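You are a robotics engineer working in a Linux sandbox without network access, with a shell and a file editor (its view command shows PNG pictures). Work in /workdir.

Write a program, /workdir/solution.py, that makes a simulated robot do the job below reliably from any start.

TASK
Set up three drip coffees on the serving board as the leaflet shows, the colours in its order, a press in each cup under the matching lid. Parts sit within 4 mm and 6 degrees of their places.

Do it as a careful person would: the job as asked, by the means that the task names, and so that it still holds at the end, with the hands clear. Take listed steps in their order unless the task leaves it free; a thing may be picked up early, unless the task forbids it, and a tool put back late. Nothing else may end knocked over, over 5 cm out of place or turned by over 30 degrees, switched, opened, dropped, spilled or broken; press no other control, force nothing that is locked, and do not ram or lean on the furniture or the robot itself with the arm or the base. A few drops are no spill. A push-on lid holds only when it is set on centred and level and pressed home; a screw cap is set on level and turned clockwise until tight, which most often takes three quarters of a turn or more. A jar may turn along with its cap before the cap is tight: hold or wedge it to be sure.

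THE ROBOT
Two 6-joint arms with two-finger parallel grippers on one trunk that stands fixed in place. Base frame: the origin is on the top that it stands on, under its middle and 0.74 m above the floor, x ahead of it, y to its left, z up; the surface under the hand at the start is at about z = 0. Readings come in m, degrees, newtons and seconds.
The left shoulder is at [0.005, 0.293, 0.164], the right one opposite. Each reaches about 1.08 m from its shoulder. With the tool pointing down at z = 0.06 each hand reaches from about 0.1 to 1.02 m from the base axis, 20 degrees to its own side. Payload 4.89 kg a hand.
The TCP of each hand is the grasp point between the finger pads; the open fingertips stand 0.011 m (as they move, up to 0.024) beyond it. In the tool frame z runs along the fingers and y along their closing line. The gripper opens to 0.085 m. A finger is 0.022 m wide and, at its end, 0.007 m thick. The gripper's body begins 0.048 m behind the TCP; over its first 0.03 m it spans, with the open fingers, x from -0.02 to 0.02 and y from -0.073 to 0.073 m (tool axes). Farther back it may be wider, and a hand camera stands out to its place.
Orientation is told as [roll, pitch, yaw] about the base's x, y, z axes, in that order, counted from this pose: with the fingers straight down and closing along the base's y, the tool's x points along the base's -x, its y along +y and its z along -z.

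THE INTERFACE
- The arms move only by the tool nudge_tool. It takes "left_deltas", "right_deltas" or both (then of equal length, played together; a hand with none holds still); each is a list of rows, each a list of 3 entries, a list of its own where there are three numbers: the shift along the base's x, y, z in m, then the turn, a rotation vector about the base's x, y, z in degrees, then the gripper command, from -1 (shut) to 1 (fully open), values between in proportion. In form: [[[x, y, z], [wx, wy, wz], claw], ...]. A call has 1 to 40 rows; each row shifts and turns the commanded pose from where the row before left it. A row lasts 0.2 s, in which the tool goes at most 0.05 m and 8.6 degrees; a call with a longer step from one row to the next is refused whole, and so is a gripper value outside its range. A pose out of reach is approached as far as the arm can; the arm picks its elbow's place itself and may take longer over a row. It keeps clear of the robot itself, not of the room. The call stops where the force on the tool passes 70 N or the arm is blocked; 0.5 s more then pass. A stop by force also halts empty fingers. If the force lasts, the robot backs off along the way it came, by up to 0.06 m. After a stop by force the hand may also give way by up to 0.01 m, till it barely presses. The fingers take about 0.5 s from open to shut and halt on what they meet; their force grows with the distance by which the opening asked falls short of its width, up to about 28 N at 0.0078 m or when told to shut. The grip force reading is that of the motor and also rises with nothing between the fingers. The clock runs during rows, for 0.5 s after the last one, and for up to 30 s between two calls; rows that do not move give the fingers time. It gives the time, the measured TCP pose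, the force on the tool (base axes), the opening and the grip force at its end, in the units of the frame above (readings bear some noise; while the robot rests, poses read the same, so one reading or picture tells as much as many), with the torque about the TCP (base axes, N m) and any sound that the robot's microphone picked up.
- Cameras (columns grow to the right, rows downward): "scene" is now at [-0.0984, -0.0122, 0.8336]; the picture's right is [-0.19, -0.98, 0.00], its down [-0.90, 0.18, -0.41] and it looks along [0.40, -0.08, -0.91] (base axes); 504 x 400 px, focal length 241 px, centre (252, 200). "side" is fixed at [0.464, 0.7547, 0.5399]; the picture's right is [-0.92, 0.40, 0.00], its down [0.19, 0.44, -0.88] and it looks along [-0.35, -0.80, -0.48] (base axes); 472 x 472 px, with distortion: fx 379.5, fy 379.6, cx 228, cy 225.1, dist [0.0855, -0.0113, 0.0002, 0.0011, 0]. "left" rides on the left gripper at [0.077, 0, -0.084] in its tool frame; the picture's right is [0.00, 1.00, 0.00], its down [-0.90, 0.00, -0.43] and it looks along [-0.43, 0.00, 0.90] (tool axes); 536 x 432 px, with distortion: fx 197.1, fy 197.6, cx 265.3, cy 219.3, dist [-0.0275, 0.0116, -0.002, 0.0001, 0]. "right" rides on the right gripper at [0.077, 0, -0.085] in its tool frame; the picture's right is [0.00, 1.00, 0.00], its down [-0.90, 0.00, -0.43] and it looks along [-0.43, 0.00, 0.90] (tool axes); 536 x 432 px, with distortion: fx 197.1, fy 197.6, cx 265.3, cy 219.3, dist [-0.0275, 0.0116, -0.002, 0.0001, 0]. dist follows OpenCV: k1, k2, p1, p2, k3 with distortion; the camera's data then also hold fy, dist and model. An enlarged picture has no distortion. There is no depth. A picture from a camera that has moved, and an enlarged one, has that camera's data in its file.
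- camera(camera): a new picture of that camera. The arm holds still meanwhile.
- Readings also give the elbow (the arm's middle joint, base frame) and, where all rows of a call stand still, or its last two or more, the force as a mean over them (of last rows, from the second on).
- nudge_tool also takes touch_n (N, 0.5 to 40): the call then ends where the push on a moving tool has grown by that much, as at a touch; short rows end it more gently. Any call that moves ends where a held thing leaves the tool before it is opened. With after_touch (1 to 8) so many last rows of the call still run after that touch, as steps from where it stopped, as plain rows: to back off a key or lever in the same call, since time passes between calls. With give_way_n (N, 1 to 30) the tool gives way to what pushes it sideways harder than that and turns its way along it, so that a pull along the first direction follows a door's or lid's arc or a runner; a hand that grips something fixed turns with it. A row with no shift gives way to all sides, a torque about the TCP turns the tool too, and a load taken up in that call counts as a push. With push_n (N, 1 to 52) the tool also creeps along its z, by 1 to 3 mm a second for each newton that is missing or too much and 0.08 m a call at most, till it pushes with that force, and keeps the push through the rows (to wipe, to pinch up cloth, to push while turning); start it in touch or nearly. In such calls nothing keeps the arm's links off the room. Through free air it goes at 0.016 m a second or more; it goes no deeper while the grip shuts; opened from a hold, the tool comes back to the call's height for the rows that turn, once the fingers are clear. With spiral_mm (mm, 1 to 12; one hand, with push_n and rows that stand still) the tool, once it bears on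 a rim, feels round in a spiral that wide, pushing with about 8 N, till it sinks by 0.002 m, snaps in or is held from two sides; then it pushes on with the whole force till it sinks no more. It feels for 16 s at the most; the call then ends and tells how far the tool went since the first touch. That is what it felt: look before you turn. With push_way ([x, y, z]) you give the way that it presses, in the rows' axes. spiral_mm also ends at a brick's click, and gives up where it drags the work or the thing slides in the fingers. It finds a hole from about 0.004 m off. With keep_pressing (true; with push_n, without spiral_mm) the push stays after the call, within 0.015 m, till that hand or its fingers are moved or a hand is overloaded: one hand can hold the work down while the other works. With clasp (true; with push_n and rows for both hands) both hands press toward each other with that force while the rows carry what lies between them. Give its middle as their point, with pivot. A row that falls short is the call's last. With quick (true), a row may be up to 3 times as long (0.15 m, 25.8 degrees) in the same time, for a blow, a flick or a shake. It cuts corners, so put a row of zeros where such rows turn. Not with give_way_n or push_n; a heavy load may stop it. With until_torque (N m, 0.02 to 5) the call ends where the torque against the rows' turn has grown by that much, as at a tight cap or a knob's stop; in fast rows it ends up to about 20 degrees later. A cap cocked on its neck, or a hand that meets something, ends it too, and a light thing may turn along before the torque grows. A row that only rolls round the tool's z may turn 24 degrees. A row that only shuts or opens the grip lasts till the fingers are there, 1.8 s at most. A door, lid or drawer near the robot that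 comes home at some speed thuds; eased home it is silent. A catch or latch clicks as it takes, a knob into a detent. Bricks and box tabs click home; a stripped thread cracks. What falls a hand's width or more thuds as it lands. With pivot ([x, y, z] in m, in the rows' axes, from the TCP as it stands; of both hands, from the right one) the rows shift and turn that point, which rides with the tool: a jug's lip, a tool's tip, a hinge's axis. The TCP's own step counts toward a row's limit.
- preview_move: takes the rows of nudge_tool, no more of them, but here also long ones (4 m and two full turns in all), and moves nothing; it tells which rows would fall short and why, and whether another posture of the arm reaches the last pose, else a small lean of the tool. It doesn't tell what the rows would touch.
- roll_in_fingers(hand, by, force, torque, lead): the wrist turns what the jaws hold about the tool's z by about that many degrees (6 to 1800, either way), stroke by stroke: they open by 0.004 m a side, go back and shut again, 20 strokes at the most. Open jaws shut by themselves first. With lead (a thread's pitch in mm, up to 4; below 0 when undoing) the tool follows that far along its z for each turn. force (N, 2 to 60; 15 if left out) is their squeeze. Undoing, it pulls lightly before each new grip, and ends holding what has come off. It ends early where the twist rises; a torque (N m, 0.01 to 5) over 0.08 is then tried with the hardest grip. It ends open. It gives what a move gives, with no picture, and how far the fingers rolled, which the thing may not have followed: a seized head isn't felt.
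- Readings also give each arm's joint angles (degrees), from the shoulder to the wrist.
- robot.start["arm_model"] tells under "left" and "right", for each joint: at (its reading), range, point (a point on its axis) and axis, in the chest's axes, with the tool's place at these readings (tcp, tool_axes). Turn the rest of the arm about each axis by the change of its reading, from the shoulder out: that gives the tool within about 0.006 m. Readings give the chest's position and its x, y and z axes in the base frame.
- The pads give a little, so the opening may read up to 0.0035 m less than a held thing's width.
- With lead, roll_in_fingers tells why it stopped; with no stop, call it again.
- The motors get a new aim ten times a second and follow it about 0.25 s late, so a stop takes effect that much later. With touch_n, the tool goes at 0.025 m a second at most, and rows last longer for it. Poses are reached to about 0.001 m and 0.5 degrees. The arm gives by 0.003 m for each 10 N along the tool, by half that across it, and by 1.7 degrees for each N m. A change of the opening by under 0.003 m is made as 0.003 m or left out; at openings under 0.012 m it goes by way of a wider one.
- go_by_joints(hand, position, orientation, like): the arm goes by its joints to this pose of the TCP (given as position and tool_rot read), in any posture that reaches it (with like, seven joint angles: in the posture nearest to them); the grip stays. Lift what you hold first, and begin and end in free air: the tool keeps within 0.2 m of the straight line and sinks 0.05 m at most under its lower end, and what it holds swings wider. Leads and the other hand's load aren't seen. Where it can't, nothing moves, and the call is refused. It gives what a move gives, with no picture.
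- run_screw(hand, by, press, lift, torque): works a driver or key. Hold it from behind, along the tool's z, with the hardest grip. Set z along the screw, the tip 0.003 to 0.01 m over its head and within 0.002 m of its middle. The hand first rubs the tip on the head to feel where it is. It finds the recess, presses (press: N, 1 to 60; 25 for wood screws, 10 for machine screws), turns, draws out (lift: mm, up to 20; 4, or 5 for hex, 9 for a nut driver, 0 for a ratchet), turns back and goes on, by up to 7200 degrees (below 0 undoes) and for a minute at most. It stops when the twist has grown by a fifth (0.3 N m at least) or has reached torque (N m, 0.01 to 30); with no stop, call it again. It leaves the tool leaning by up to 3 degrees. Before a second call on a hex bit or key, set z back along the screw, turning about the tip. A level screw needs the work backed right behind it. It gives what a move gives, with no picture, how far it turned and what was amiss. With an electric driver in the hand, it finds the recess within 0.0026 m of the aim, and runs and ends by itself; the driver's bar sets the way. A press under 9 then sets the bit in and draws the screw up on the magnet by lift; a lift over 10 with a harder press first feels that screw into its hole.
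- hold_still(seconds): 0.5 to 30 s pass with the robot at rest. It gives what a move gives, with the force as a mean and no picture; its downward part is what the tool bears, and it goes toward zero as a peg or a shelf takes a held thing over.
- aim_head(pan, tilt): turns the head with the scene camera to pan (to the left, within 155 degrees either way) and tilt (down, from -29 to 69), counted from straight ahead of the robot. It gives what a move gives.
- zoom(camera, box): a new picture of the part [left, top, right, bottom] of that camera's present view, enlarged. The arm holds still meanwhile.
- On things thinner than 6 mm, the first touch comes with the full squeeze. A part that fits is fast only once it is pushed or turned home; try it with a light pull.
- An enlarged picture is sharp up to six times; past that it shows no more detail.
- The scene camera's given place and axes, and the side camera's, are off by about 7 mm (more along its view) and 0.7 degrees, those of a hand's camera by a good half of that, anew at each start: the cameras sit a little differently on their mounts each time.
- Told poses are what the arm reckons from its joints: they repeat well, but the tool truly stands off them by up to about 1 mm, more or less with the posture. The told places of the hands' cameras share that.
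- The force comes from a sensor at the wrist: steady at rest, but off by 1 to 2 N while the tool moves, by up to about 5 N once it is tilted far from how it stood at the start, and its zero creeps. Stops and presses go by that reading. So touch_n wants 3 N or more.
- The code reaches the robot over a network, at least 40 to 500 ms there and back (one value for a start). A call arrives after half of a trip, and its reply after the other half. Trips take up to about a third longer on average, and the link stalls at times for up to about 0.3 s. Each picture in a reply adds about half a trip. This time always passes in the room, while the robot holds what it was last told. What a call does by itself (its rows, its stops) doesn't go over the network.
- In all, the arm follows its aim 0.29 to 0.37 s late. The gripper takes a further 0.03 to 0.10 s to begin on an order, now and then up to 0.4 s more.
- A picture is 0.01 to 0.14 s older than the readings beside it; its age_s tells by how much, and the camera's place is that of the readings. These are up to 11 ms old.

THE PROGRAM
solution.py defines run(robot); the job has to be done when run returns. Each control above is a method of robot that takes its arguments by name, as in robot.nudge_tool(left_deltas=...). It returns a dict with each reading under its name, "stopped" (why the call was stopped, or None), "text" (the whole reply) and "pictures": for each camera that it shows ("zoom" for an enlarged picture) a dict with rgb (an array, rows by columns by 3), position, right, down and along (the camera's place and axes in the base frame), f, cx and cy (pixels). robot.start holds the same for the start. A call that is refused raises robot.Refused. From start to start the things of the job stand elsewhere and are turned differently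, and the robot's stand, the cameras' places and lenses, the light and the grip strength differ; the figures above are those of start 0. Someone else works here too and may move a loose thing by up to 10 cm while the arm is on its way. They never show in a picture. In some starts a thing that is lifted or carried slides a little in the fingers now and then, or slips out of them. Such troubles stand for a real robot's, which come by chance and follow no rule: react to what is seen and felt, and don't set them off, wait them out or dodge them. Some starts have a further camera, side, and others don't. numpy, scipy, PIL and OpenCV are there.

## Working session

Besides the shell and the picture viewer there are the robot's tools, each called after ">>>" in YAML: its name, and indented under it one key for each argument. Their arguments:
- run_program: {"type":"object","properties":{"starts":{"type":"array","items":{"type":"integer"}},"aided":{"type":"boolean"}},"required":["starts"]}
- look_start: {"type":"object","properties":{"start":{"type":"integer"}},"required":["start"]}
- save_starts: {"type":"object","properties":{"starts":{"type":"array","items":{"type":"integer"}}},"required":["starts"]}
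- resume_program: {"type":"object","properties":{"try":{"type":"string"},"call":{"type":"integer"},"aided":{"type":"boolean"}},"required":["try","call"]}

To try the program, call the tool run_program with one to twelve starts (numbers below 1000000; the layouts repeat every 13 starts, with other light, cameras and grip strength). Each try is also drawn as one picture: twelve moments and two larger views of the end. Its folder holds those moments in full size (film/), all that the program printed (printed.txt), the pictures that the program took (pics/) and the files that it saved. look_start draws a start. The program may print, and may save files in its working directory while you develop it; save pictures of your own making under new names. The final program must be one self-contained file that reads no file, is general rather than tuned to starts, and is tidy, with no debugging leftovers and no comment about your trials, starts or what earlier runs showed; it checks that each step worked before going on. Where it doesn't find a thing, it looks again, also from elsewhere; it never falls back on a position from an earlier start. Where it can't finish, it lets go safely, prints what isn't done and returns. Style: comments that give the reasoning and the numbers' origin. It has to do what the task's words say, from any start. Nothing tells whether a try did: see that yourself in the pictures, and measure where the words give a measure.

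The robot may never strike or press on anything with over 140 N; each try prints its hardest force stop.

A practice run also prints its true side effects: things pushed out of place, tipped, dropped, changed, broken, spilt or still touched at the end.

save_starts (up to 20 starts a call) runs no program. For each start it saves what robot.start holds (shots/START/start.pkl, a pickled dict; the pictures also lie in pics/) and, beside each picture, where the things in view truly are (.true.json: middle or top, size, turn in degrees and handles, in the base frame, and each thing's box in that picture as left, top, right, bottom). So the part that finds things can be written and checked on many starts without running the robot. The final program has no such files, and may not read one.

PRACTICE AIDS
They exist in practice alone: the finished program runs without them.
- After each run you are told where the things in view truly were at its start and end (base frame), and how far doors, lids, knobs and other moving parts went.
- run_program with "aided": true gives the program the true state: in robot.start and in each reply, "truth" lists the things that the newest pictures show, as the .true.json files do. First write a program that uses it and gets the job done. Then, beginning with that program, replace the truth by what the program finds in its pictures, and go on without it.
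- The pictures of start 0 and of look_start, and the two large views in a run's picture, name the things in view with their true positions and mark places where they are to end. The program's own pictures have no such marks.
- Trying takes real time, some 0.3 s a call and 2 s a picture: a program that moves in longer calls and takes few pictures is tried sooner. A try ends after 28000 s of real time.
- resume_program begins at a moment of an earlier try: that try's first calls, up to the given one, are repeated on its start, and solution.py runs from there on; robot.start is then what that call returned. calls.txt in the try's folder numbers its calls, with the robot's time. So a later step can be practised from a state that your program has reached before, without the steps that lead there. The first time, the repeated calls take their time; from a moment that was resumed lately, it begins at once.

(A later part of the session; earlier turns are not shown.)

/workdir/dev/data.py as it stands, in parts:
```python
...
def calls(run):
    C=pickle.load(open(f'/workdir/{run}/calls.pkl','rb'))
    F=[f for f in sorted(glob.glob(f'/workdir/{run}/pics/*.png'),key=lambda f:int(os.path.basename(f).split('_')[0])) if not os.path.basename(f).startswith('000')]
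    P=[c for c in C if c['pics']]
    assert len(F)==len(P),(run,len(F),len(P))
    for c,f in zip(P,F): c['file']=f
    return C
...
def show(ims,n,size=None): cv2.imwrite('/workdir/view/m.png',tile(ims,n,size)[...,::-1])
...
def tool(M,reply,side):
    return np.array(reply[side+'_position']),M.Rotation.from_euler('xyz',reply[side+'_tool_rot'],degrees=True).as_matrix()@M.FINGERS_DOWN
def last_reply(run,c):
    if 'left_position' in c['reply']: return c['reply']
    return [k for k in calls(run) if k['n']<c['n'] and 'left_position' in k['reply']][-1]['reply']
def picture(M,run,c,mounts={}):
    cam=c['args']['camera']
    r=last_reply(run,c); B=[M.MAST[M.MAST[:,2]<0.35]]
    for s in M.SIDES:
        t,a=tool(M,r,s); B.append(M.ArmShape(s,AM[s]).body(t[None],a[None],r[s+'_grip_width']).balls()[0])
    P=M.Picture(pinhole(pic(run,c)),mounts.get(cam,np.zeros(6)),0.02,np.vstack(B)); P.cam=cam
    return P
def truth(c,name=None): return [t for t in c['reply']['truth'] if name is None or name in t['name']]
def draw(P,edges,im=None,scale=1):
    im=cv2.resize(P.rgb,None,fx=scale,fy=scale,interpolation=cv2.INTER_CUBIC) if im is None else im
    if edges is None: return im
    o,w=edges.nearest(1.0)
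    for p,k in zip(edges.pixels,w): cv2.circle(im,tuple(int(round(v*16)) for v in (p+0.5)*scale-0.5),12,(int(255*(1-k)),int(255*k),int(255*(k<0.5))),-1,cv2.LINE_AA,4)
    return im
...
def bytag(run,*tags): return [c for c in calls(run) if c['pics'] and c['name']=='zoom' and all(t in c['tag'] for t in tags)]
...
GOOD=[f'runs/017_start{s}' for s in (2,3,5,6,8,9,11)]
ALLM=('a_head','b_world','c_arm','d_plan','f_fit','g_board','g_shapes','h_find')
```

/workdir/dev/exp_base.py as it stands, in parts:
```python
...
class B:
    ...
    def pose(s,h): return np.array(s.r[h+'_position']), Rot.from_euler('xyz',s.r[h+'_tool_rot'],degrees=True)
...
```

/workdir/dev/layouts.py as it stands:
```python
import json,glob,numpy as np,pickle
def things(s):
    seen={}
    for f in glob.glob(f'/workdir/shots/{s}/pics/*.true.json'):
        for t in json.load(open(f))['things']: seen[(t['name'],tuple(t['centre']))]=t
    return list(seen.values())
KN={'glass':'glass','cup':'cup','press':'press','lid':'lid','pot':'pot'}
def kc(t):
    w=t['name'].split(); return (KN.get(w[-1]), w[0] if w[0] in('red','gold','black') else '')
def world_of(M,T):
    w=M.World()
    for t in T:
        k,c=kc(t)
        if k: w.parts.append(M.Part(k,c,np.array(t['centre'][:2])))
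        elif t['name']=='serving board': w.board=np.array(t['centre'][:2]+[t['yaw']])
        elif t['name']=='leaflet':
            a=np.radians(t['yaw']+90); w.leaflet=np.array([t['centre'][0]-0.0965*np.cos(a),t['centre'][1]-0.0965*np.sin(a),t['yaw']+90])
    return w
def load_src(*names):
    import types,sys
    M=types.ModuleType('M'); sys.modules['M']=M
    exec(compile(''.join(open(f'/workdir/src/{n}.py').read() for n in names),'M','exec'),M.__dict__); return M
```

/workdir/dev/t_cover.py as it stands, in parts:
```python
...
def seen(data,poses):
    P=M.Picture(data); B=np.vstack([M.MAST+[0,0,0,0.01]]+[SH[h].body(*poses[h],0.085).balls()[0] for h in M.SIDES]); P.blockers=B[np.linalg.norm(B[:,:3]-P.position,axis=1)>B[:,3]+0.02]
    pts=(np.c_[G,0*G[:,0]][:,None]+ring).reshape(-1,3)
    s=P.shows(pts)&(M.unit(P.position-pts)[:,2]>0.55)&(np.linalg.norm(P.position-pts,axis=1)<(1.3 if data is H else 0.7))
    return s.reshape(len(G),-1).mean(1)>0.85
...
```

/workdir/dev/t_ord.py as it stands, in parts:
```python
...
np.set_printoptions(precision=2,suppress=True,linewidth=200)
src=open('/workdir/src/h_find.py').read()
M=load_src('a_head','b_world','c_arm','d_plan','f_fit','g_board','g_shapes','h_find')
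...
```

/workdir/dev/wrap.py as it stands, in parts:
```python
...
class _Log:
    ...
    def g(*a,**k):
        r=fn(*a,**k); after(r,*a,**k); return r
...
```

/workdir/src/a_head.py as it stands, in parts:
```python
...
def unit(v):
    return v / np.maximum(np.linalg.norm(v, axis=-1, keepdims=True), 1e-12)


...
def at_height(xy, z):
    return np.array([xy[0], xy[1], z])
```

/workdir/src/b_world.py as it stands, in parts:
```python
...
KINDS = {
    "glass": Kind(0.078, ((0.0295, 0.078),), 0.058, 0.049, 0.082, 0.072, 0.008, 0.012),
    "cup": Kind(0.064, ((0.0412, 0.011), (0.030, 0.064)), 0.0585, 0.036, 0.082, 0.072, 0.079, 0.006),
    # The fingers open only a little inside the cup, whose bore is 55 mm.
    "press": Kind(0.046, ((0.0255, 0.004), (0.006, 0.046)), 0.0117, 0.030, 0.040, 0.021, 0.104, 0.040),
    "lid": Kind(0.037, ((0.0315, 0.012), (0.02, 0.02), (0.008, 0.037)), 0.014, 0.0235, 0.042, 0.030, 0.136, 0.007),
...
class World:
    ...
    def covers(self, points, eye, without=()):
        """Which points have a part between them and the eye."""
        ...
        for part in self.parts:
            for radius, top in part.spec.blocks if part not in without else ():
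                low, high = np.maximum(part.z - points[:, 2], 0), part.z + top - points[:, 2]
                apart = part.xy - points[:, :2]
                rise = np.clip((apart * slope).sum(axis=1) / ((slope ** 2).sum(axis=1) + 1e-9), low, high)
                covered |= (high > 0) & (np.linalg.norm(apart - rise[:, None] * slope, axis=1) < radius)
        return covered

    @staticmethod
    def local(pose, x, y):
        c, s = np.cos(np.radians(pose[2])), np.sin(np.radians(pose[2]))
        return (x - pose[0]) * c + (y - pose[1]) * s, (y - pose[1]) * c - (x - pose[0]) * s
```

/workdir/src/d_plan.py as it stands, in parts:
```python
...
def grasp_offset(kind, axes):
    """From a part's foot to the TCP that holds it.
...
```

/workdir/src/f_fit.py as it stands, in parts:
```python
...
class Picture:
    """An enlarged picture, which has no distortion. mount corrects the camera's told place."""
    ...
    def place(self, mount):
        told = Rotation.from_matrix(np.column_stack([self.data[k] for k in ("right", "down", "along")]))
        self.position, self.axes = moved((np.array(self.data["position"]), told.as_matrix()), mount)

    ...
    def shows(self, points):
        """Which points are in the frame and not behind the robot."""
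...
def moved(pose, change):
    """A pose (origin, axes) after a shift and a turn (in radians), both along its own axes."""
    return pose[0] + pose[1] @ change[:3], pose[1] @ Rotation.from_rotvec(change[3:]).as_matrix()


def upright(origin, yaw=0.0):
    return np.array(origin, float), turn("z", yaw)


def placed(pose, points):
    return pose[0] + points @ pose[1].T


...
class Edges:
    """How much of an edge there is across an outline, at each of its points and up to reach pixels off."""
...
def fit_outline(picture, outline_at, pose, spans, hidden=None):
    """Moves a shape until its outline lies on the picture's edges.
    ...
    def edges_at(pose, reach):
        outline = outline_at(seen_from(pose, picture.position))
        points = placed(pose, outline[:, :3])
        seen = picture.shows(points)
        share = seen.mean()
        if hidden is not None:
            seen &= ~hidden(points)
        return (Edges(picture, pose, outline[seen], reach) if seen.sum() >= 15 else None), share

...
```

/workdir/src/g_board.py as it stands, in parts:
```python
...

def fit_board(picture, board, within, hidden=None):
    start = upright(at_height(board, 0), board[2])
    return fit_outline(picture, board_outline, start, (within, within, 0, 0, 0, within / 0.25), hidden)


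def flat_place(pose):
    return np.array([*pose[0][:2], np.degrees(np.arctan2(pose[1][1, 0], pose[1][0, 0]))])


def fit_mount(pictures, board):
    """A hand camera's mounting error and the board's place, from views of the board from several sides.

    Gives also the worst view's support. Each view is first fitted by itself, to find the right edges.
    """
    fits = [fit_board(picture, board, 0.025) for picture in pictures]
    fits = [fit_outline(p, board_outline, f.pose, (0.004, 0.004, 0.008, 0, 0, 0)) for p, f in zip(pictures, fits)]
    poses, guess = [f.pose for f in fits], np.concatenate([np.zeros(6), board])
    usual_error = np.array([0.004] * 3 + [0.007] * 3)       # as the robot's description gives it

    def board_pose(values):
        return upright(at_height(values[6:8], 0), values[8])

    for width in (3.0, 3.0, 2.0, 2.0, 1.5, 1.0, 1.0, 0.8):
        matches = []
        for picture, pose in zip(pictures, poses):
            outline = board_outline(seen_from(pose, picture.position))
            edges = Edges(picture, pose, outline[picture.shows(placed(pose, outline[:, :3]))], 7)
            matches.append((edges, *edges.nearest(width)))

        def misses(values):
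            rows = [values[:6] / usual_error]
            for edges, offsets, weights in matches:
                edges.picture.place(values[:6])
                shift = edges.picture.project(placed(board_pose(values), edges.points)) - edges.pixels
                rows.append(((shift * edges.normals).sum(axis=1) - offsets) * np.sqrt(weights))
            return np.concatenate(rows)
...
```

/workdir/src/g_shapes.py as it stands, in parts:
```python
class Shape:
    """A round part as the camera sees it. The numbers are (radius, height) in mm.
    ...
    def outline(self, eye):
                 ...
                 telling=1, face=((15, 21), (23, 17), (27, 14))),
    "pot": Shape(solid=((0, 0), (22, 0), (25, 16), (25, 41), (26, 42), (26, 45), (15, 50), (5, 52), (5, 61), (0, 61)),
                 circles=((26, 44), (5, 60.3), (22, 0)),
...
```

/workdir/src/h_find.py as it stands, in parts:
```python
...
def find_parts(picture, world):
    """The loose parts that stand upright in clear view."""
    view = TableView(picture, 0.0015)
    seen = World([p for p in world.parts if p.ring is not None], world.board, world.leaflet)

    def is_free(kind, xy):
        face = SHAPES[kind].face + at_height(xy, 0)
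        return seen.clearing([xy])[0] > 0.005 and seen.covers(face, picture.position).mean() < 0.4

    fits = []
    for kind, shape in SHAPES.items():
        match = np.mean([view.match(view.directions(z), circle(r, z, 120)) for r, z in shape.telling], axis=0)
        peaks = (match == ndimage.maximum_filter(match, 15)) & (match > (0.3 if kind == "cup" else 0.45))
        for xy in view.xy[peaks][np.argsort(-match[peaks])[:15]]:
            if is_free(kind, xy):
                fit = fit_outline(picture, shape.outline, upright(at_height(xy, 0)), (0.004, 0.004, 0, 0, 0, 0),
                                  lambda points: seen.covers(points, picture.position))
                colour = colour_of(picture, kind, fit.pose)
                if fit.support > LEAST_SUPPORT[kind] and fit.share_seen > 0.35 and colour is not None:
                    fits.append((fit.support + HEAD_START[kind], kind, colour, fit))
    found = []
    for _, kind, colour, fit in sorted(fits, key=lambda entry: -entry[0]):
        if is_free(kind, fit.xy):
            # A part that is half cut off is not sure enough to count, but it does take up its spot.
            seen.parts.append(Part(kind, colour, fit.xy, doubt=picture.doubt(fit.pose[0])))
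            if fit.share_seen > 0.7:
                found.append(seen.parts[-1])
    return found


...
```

View /workdir/view/m.png

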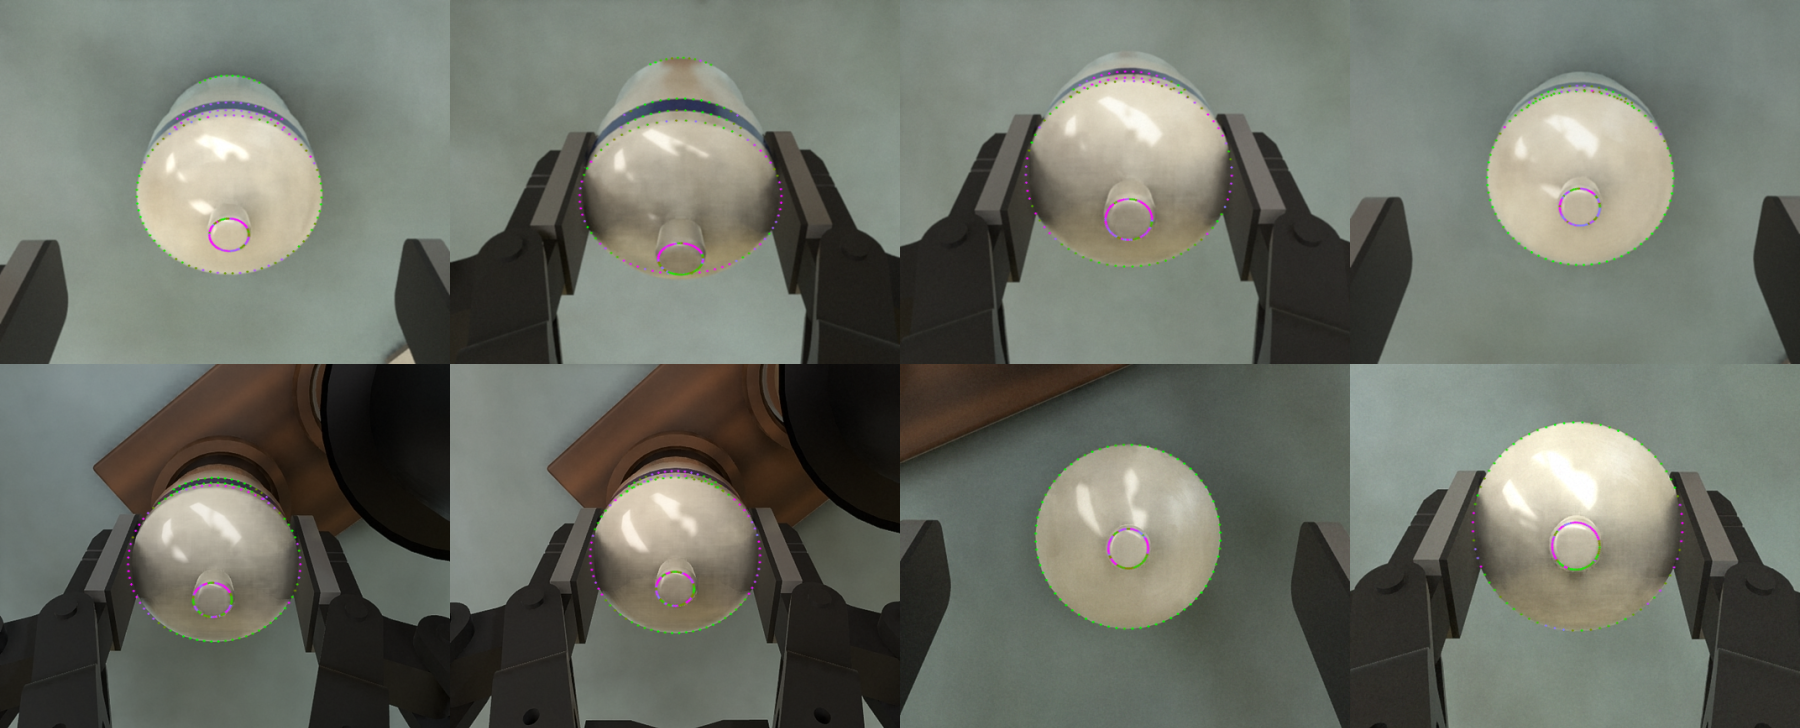

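```bash
cd /workdir && cat > /tmp/a.py <<'E'
import sys; sys.path.insert(0,'dev')
from data import *
np.set_printoptions(precision=1,suppress=True,linewidth=200)
M=load_src(*ALLM)
for run in GOOD+['runs/017_start1']:
    C=calls(run)
    for c in bytag(run,'locate_load'):
        side=c['args']['camera']; r=last_reply(run,c); t,a=tool(M,r,side)
        cand=[x for x in truth(c) if kc(x)[0]]
        T=min(cand,key=lambda x:np.linalg.norm(np.array(x['centre'])-t)); kind=kc(T)[0]
        y=M.unit(a[:,1]*[1,1,0]); axes=np.column_stack([np.cross(y,M.UP),y,M.UP])
        off=(np.array(T['centre'])-(t-M.grasp_offset(kind,a)+M.KINDS[kind].height/2*M.UP))@axes*1000
        if np.abs(off).max()>2.6 or T['tilt']>1: print(run,c['n'],T['name'],'lean',round(np.degrees(np.arccos(-a[2,2]))),off,'tilt',T['tilt'],r[side+'_grip_width'])
E
python /tmp/a.py; cat runs/017_start4/printed.txt; grep -n -i "left the tool" runs/017_start4/calls.txt | head; sed -n 1,3p runs/017_start4/calls.txt | cut -c1-300; wc -l runs/017_start4/calls.txt; ls runs/017_start4 runs/017_start4/pics | head -20
```

```text
runs/017_start3 84 coffee glass lean 0 [ -0.5  -0.7 -21.4] tilt 1 0.0564
runs/017_start3 328 black phin lid lean 0 [ 0.4  0.2 -7.4] tilt 0 0.0135
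runs/017_start3 376 sugar pot lean 3 [-0.3  0.  -0.4] tilt 3 0.0505
runs/017_start3 383 sugar pot lean 3 [-0.1 -0.2  0.1] tilt 3 0.0505
runs/017_start3 390 sugar pot lean 3 [-0.4  0.2  0.3] tilt 4 0.0505
runs/017_start8 129 red phin cup lean 0 [-2.8 -0.3 -0.2] tilt 0 0.0588
runs/017_start11 85 coffee glass lean 36 [ 0.2  1.2 -3.5] tilt 2 0.0564
runs/017_start1 80 coffee glass lean 12 [ -2.2  -0.4 -18.6] tilt 1 0.058
Setback: the left hand was stopped: stopped in row 6 (left hand): the held thing left the tool; the commanded pose is now the measured one.
Setback: no glass is to be found.
1 0.1 s preview_move
2 6.6 s nudge_tool
3 6.7 s preview_move
199 runs/017_start4/calls.txt
runs/017_start4:
calls.txt
film
film.png
pics
printed.txt
solution.py

runs/017_start4/pics:
000_left.json
000_left.png
000_right.json
000_right.png
000_scene.json
000_scene.png
000_side.json
000_side.png
008_scene.json
008_scene.png
009_zoom.json
```

```bash
cd /workdir && sed -n 78,125p runs/017_start4/calls.txt | tr '\n' ';'; ls runs/017_start4/pics/*.png | sed 's/.*\///' | tr '\n' ' ' | cut -c1-1500; ls runs/017_start4/film; python - <<'E'
import sys; sys.path.insert(0,'dev')
from data import *
for run,n in (('runs/017_start11',142),('runs/017_start6',254)):
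  for c in calls(run):
    if n-2<=c['n']<=n+1 and c['name']=='nudge_tool':
        s=[k for k in c['args'] if 'deltas' in k][0][:-7]; r=c['reply']
        print(c['n'],c['tag'][:3],r[s+'_position'],r[s+'_grip_width'],r[s+'_finger_force'],r[s+'_contact_force'],r['stopped'])
        print([ (t['name'],t['centre'],t['tilt']) for t in r.get('truth',[]) if ('red phin cup' in t['name'] and n==142) or ('press' in t['name'] and n==254)])
E
```

```text
78 127.0 s nudge_tool;79 128.1 s nudge_tool;80 130.5 s nudge_tool;81 131.6 s nudge_tool;82 133.5 s nudge_tool;83 133.6 s zoom;84 134.0 s preview_move;85 137.7 s nudge_tool;86 137.8 s zoom;87 140.1 s nudge_tool;88 140.2 s zoom;89 141.3 s nudge_tool;90 142.4 s nudge_tool;91 143.5 s nudge_tool;92 144.6 s nudge_tool;93 146.8 s nudge_tool;94 148.5 s nudge_tool;95 151.1 s nudge_tool;96 151.2 s preview_move;97 157.7 s nudge_tool;98 158.9 s aim_head;99 159.1 s camera;100 159.2 s zoom;101 160.3 s zoom;102 160.9 s zoom;103 161.7 s zoom;104 162.3 s zoom;105 162.9 s zoom;106 163.8 s zoom;107 164.5 s preview_move;108 168.0 s nudge_tool;109 168.1 s zoom;110 168.8 s zoom;111 169.2 s zoom;112 170.0 s preview_move;113 173.5 s nudge_tool;114 173.6 s preview_move;115 177.1 s nudge_tool;116 177.2 s zoom;117 177.8 s zoom;118 178.4 s zoom;119 178.9 s preview_move;120 182.4 s nudge_tool;121 182.5 s preview_move;122 184.4 s nudge_tool;123 184.5 s zoom;124 184.8 s zoom;125 185.1 s preview_move;000_left.png 000_right.png 000_scene.png 000_side.png 008_scene.png 009_zoom.png 010_zoom.png 011_zoom.png 012_zoom.png 013_zoom.png 014_zoom.png 015_zoom.png 017_zoom.png 021_zoom.png 022_zoom.png 023_zoom.png 027_zoom.png 030_zoom.png 034_zoom.png 041_zoom.png 044_zoom.png 048_zoom.png 054_zoom.png 057_zoom.png 066_zoom.png 067_zoom.png 074_zoom.png 078_zoom.png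 080_zoom.png 091_zoom.png 092_zoom.png 102_zoom.png 105_zoom.png 108_zoom.png 121_scene.png 122_zoom.png 123_zoom.png 124_zoom.png 125_zoom.png 126_zoom.png 127_zoom.png 128_zoom.png 132_zoom.png 133_zoom.png 134_zoom.png 140_zoom.png 141_zoom.png 142_zoom.png 147_zoom.png 148_zoom.png 152_zoom.png 153_zoom.png 154_zoom.png 155_zoom.png 156_zoom.png 157_zoom.png 160_zoom.png 161_zoom.png 162_zoom.png 163_zoom.png 169_zoom.png 170_zoom.png 174_zoom.png 175_zoom.png 176_zoom.png 177_zoom.png 178_zoom.png 179_zoom.png 182_zoom.png 183_zoom.png 184_zoom.png 185_zoom.png 190_scene.png 191_zoom.png 192_zoom.png 193_zoom.png 194_zoom.png 195_zoom.png 196_zoom.png 197_zoom.png 200_zoom.png 201_zoom.png 202_zoom.png 208_zoom.png 209_zoom.png 210_zoom.png 215_zoom.png 216_zoom.png 220_zoom.png 221_zoom.png 222_zoom.png 223_zoom.png 224_zoom.png 225_zoom.png 228_zoom.png 229_zoom.png 
00_0s.png
01_16s.png
02_33s.png
03_57s.png
04_81s.png
05_98s.png
06_125s.png
07_148s.png
08_168s.png
09_201s.png
10_235s.png
11_277s.png
140 ('lower', 'take', 'carry_out') [0.415, 0.1038, 0.0554] 0.0828 0.1 [0.1, 0.0, 0.1] None
[('red phin cup', [0.413, 0.103, 0.032], 0)]
141 ('set_opening', 'take', 'carry_out') [0.4151, 0.1038, 0.0555] 0.0588 40.8 [-0.7, 0.4, 2.7] None
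[('red phin cup', [0.413, 0.104, 0.032], 0)]
142 ('follow', 'go', 'take') [0.415, 0.1032, 0.0881] 0.0 31.4 [-0.8, -0.6, 2.5] stopped in row 6 (left hand): the held thing left the tool; the commanded pose is now the measured one
[('red phin cup', [0.426, 0.125, 0.032], 0)]
252 ('follow', 'go', 'take') [0.2788, -0.3648, 0.0844] 0.0115 36.0 [-0.6, 0.2, -1.4] None
[('phin press', [0.281, -0.032, 0.127], 0), ('phin press', [0.276, -0.364, 0.053], 0), ('phin press', [0.289, 0.063, 0.127], 0)]
254 ('follow', 'try_travel', 'travel') [0.4054, 0.1524, 0.2116] 0.0 24.6 [-0.8, -0.5, -0.4] stopped in row 21 (right hand): the held thing left the tool; the commanded pose is now the measured one
[('phin press', [0.281, -0.032, 0.127], 0), ('phin press', [0.425, 0.076, 0.028], 13), ('phin press', [0.289, 0.063, 0.127], 0)]
```

```bash
cd /workdir && cat > solution.py <<'E'
def run(robot):
    print(robot.start["text"][:900])
    print([(t["name"],t["centre"],t["tilt"]) for t in robot.start.get("truth",[]) if "glass" in t["name"]])
    r=robot.camera(camera="left")
    print(r["text"][:300])
    r=robot.hold_still(seconds=1.0)
    print(r["text"][:700])
    r=robot.camera(camera="side")
    print([(t["name"],t["centre"],t["tilt"]) for t in r.get("truth",[]) if "glass" in t["name"]])
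E
```

```text
(no output)
```

>>> resume_program:
  try: "017_start4"
  call: 95
  aided: true

```text
start 4: the program ran to its end; ended at 153 s after 3 calls; force stops 0; side effects: phin glass1 is still touched; picture: runs/018_start4/film.png
truly, at the start (base frame, m): serving board middle [0.15, 0.106, 0.01], turned 80.0 degrees; coffee glass middle [0.304, 0.306, 0.039], turned 106.0 degrees; gold phin cup middle [0.435, 0.27, 0.032], turned 83.0 degrees; phin press middle [0.45, -0.071, 0.023], turned 58.0 degrees; gold phin lid middle [0.37, -0.319, 0.019], turned 179.0 degrees; coffee glass middle [0.271, 0.465, 0.039], turned 179.0 degrees; black phin cup middle [0.396, 0.55, 0.032], turned 107.0 degrees; phin press middle [0.376, -0.16, 0.023], turned 131.0 degrees; black phin lid middle [0.162, -0.349, 0.019], turned -87.0 degrees; coffee glass middle [0.461, 0.375, 0.039], turned 73.0 degrees; red phin cup middle [0.425, 0.071, 0.032], turned -94.0 degrees; phin press middle [0.241, -0.151, 0.023], turned 79.0 degrees; red phin lid middle [0.197, -0.246, 0.019], turned -148.0 degrees; sugar pot middle [0.28, 0.162, 0.031], turned 108.0 degrees; leaflet middle [0.655, 0.057, 0.133], turned -93.0 degrees
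truly, at the end (base frame, m): serving board middle [0.15, 0.106, 0.01], turned 80.0 degrees; coffee glass middle [0.16, 0.163, 0.047], turned 66.0 degrees; gold phin cup middle [0.435, 0.27, 0.032], turned 83.0 degrees; phin press middle [0.45, -0.071, 0.023], turned 58.0 degrees; gold phin lid middle [0.37, -0.319, 0.019], turned 179.0 degrees; coffee glass middle [0.288, 0.443, 0.041], turned 176.0 degrees; black phin cup middle [0.396, 0.55, 0.032], turned 107.0 degrees; phin press middle [0.376, -0.16, 0.023], turned 131.0 degrees; black phin lid middle [0.162, -0.349, 0.019], turned -87.0 degrees; coffee glass middle [0.144, 0.071, 0.047], turned 12.0 degrees; red phin cup middle [0.425, 0.071, 0.032], turned -94.0 degrees; phin press middle [0.241, -0.151, 0.023], turned 79.0 degrees; red phin lid middle [0.197, -0.246, 0.019], turned -148.0 degrees; sugar pot middle [0.28, 0.162, 0.031], turned 108.0 degrees; burner ear middle [0.24, -0.926, 0.05], turned 90.0 degrees; burner ear middle [0.239, -1.004, 0.05], turned -90.0 degrees
time_s: 151.1
left_position: [0.273, 0.4647, 0.1006]
left_tool_rot: [0.3, 12.2, 29.9]
left_contact_force: [-0.8, 1.0, -1.6]
left_wrist_torque: [-0.12, 0.1, 0.02]
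left_grip_width: 0.0043
left_finger_force: 39.0
left_joint angles: [-45.1, -31.2, 0.0, 146.9, 104.0, 93.4, -14.9]
left_elbow: [-0.0899, 0.2589, 0.5282]
right_position: [0.026, -0.747, 0.3603]
right_tool_rot: [0.2, 0.2, -119.9]
right_contact_force: [0.6, 0.2, -0.5]
right_wrist_torque: [0.0, 0.09, -0.02]
right_grip_width: 0.0853
right_finger_force: 0.1
right_joint angles: [-120.1, -26.1, 0.0, 107.8, 81.4, 89.8, -0.2]
right_elbow: [0.1599, -0.262, 0.546]
left joints allow a turn about the tool's z of: [160.0, -190.0]
chest position: [-0.0001, -0.0001, 0.1639]
chest axes: [[1.0, 0.0, 0.0], [0.0, 1.0, 0.0], [0.0, 0.0, 1.0]]
head pan, tilt: [0.1, 62.0]
stopped in row 6 (left hand): the held thing left the tool; the commanded pose is n
[('coffee glass', [0.16, 0.163, 0.047], 0), ('coffee glass', [0.288, 0.443, 0.041], 4), ('coffee glass', [0.144, 0.071, 0.047], 0)]
taken
time_s: 152.8
left_position: [0.273, 0.4647, 0.1006]
left_tool_rot: [0.3, 12.2, 29.9]
left_contact_force: [-1.3, 1.0, -2.4]
left_mean force: [-0.94, 0.97, -2.02]
left_wrist_torque: [-0.13, 0.1, 0.02]
left_grip_width: 0.0043
left_finger_force: 38.8
left_joint angles: [-45.1, -31.2, 0.0, 146.9, 104.0, 93.5, -14.9]
left_elbow: [-0.0899, 0.2589, 0.5282]
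right_position: [0.026, -0.747, 0.3603]
right_tool_rot: [0.2, 0.2, -119.9]
right_contact_force: [0.6, 0.2, -0.1]
right_mean force: [0.68, 0.0, -0.22]
right_wrist_torque: [0.0, 0.08, -0.02]
right_grip_width: 0.0853
right_finger_force: 0.2
right_joint angles: [-120.1, -26.1, 0.0, 107.8, 81.4, 89.8, -0.2]
right_elbow: [0.1599, -0.262, 0.546]
chest p
[('coffee glass', [0.16, 0.163, 0.047], 0), ('coffee glass', [0.288, 0.443, 0.041], 4), ('coffee glass', [0.144, 0.071, 0.047], 0)]
```

```bash
cd /workdir && ls runs/018_start4/pics; python - <<'E'
import sys; sys.path.insert(0,'dev')
from data import *
F=sorted(glob.glob('runs/018_start4/pics/*.png'))[-2:]
show([cv2.imread(f)[...,::-1] for f in F],2)
E
```

```text
118_left.json
118_left.png
120_side.json
120_side.png
```

View /workdir/view/m.png

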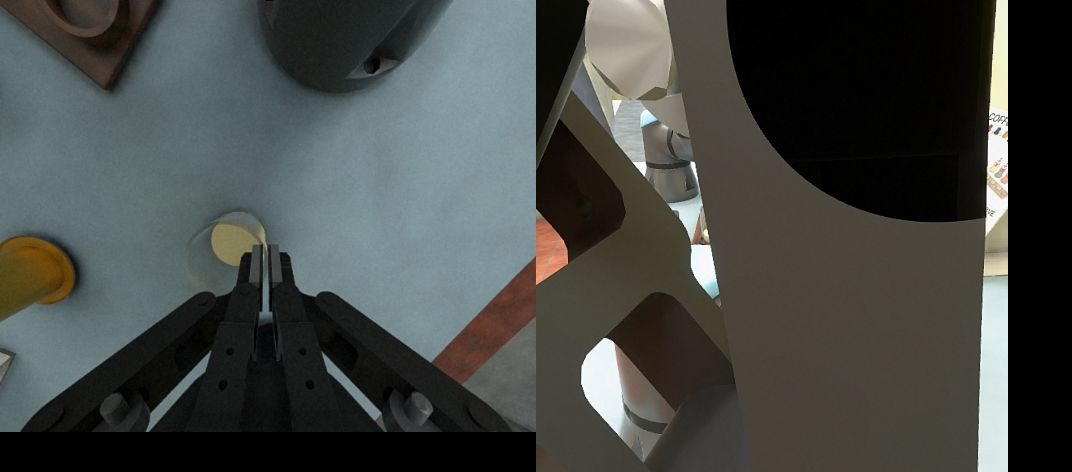

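```bash
cd /workdir && cat > /tmp/a.py <<'E'
import sys; sys.path.insert(0,'dev')
from data import *
np.set_printoptions(precision=4,suppress=True,linewidth=200)
M=load_src(*ALLM)
run='runs/017_start1'
cs=[c for c in bytag(run,'measure_board') if c['args']['camera']=='right'][:3]
P=[picture(M,run,c) for c in cs]
b=np.array([ 0.1506,  0.0778, 93.9524]); print(truth(cs[0],'board'))
ims=[]
for way in (b,b+[0,0,180]): print([round(M.fit_board(p,way,0.025).support,2) for p in P])
for p in P:
    f=M.fit_board(p,b,0.025); g=M.fit_outline(p, M.board_outline, f.pose, (0.004, 0.004, 0.008, 0, 0, 0))
    print(M.flat_place(f.pose),f.support,g.pose[0],g.support,f.share_seen)
    ims.append(draw(p,g.edges))
show(ims,3)
E
python /tmp/a.py
```

```text
[{'name': 'serving board', 'centre': [0.15, 0.077, 0.01], 'size': [0.36, 0.1, 0.02], 'yaw': 94.0, 'tilt': 0, 'foot_top_z': [0.0, 0.02]}]
[np.float64(0.45), np.float64(0.49), np.float64(0.52)]
[np.float64(0.48), np.float64(0.47), np.float64(0.44)]
[ 0.144   0.0786 94.0122] 0.4462754676619391 [ 0.1464  0.0779 -0.0091] 0.510388915571404 0.83125
[ 0.1568  0.0687 93.9627] 0.4860947404814307 [ 0.1528  0.0733 -0.0123] 0.8926654618279187 1.0
[ 0.1532  0.074  93.972 ] 0.5200868868948857 [ 0.1518  0.0782 -0.0049] 0.5677126990146867 0.8333333333333334
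```

View /workdir/view/m.png

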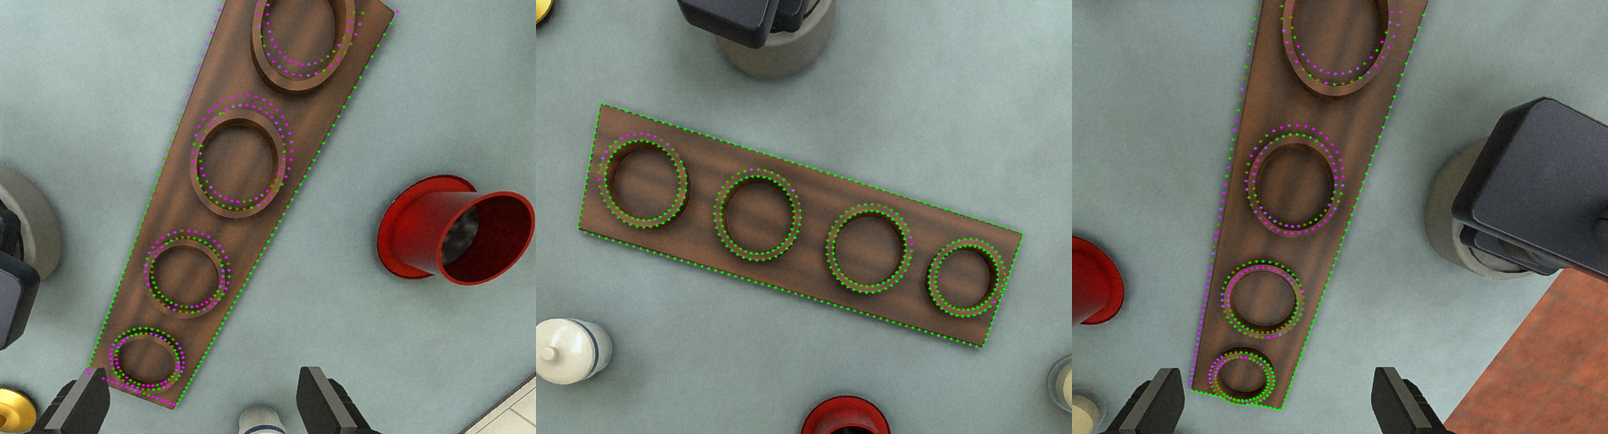

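```bash
cd /workdir && python - <<'E'
import re
p='src/g_board.py'; s=open(p).read()
a=s.index('def fit_mount'); b=s.index('    usual_error')
s=s[:a]+'''def fit_mount(pictures, board, world):
    """A hand camera's mounting error and the board's place, from views of the board from several sides.

    Gives also the worst view's support. Each view is first fitted by itself, to find the right edges;
    there the camera's error shows as a shift of the board, in height too.
    """
    poses, guess = [], np.concatenate([np.zeros(6), board])
    for picture in pictures:
        pose = fit_board(picture, board, 0.025, world).pose
        poses.append(fit_outline(picture, board_outline, pose, (0.02, 0.02, 0.02, 0, 0, 0), world.cover(picture)).pose)
'''+s[b:]
s=s.replace('''            edges = Edges(picture, pose, outline[picture.shows(placed(pose, outline[:, :3]))], 7)
''','''            points = placed(pose, outline[:, :3])
            edges = Edges(picture, pose, outline[picture.shows(points) & ~world.covers(points, picture.position)], 7)
''')
s=s.replace('''def fit_board(picture, board, within, hidden=None):
    start = upright(at_height(board, 0), board[2])
    return fit_outline(picture, board_outline, start, (within, within, 0, 0, 0, within / 0.25), hidden)''','''def fit_board(picture, board, within, world):
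    start = upright(at_height(board, 0), board[2])
    return fit_outline(picture, board_outline, start, (within, within, 0, 0, 0, within / 0.25), world.cover(picture))''')
open(p,'w').write(s)
p='src/b_world.py'; s=open(p).read()
s=s.replace('''    @staticmethod
    def local''','''    def cover(self, picture):
        """covers, for the eye of a picture."""
        return lambda points: self.covers(points, picture.position)

    @staticmethod
    def local''')
open(p,'w').write(s)
p='src/h_find.py'; s=open(p).read()
s=s.replace('''                fit = fit_outline(picture, shape.outline, upright(at_height(xy, 0)), (0.004, 0.004, 0, 0, 0, 0),
                                  lambda points: seen.covers(points, picture.position))
''','''                start = upright(at_height(xy, 0))
                fit = fit_outline(picture, shape.outline, start, (0.008, 0.008, 0, 0, 0, 0), seen.cover(picture))
''')
open(p,'w').write(s)
p='src/g_shapes.py'; s=open(p).read()
a=s.index('    "pot": Shape(')
s=s[:a]+'''    "pot": Shape(solid=((0, 0), (22, 0), (24.7, 16), (24.7, 41), (25.8, 42), (25.8, 44), (15, 49), (5, 51), (5, 61), (0, 61)),
                 circles=((25.8, 44.5), (5, 60.8), (22, 0.3), (24.7, 38.2), (24.7, 32.4)),      # the last two: its blue band
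                 walls=(((22, 0), (24.7, 16)), ((24.7, 16), (24.7, 41))),
                 telling=1, face=((10, 52), (15, 51), (20, 49))),
}
'''
open(p,'w').write(s)
E
cat > dev/t_mount.py <<'E'
import sys,time; sys.path.insert(0,'/workdir/dev')
from data import *
from multiprocessing import Pool
np.set_printoptions(precision=1,suppress=True,linewidth=200)
M=load_src(*ALLM)
def one(a):
    run,side=a; rng=np.random.default_rng(abs(hash(a))%1000)
    cs=[c for c in bytag(run,'measure_board') if c['args']['camera']==side][:3]
    T=truth(cs[0],'board')[0]; b=np.array(T['centre'][:2]+[T['yaw']])
    P=[picture(M,run,c) for c in cs]; W=M.World()
    m0,b0,s0=M.fit_mount(P,b,W); out=[f'{run} {side} {m0*1000} {s0:.2f} other way {M.fit_mount([picture(M,run,c) for c in cs],b+[0,0,180],W)[2]:.2f}']
    for p in P: p.place(m0)
    true=[(p.position,p.axes) for p in P]
    for k in range(5):
        e=rng.normal(size=6)*[.004,.006,.009,.011,.011,.008]
        Q=[]
        for p,t in zip(P,true):
            pos,ax=M.moved(t,e); d=dict(p.data,position=pos,right=ax[:,0],down=ax[:,1],along=ax[:,2])
            Q.append(M.Picture(d,np.zeros(6),0.02,p.blockers))
        t0=time.time(); m,bb,s=M.fit_mount(Q,b+rng.normal(size=3)*[.009,.009,1.2],W)
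        err=np.linalg.norm(bb[:2]-b0[:2])*1000
        if err>0.7 or s<0.75: out.append(f'    e {e*1000} err {err:.1f} yaw {bb[2]-b0[2]:.1f} s {s:.2f} t {time.time()-t0:.1f}')
    return '\n'.join(out)
if __name__=='__main__':
    with Pool(2) as p:
        for r in p.imap(one,[(r,s) for r in ['runs/017_start1']+GOOD for s in M.SIDES]): print(r)
E
export OMP_NUM_THREADS=1 OPENBLAS_NUM_THREADS=1; time python dev/t_mount.py
```

```text
runs/017_start1 left [ 0.7  4.9  3.7 -1.9 -4.7  1.1] 0.82 other way 0.55
runs/017_start1 right [  2.6   3.6 -11.3  12.4   4.7   0.9] 0.87 other way 0.43
runs/017_start2 left [ 0.5  5.4  3.9 -3.7  9.   3.1] 0.88 other way 0.60
runs/017_start2 right [ 2.5 -4.   9.9 -5.5 -2.4  5.9] 0.88 other way 0.58
runs/017_start3 left [-0.1 -2.3  5.4 -6.5  2.8  2.1] 0.86 other way 0.59
runs/017_start3 right [ 2.2  1.7 -0.1 -3.3 11.9  1.5] 0.89 other way 0.60
runs/017_start5 left [ 0.2  2.  -2.6 13.2  3.4 -1.5] 0.90 other way 0.60
runs/017_start5 right [ 0.6 -2.3  3.6 -2.7 -0.8 -0.7] 0.88 other way 0.58
runs/017_start6 left [ 6.4 -4.2 -5.4 -7.6 -2.1 -2.1] 0.89 other way 0.61
runs/017_start6 right [2.9 2.8 7.1 5.7 2.9 1.6] 0.87 other way 0.42
runs/017_start8 left [ 0.5 -0.8  9.3  0.2  6.7  0.6] 0.91 other way 0.64
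runs/017_start8 right [-2.2  4.3  1.8 -2.7  5.5  1.3] 0.87 other way 0.59
runs/017_start9 left [ 3.  -3.9 -4.7 -3.6  3.7 -2.4] 0.90 other way 0.62
runs/017_start9 right [-3.   3.4  4.   0.9  1.7 -3.8] 0.91 other way 0.61
runs/017_start11 left [-0.6  1.6 -1.2  0.2 -1.7 -0.8] 0.89 other way 0.61
runs/017_start11 right [0.9 4.6 1.4 8.1 1.8 0.9] 0.88 other way 0.58
real	0m30.848s
user	0m56.914s
sys	0m2.554s
```

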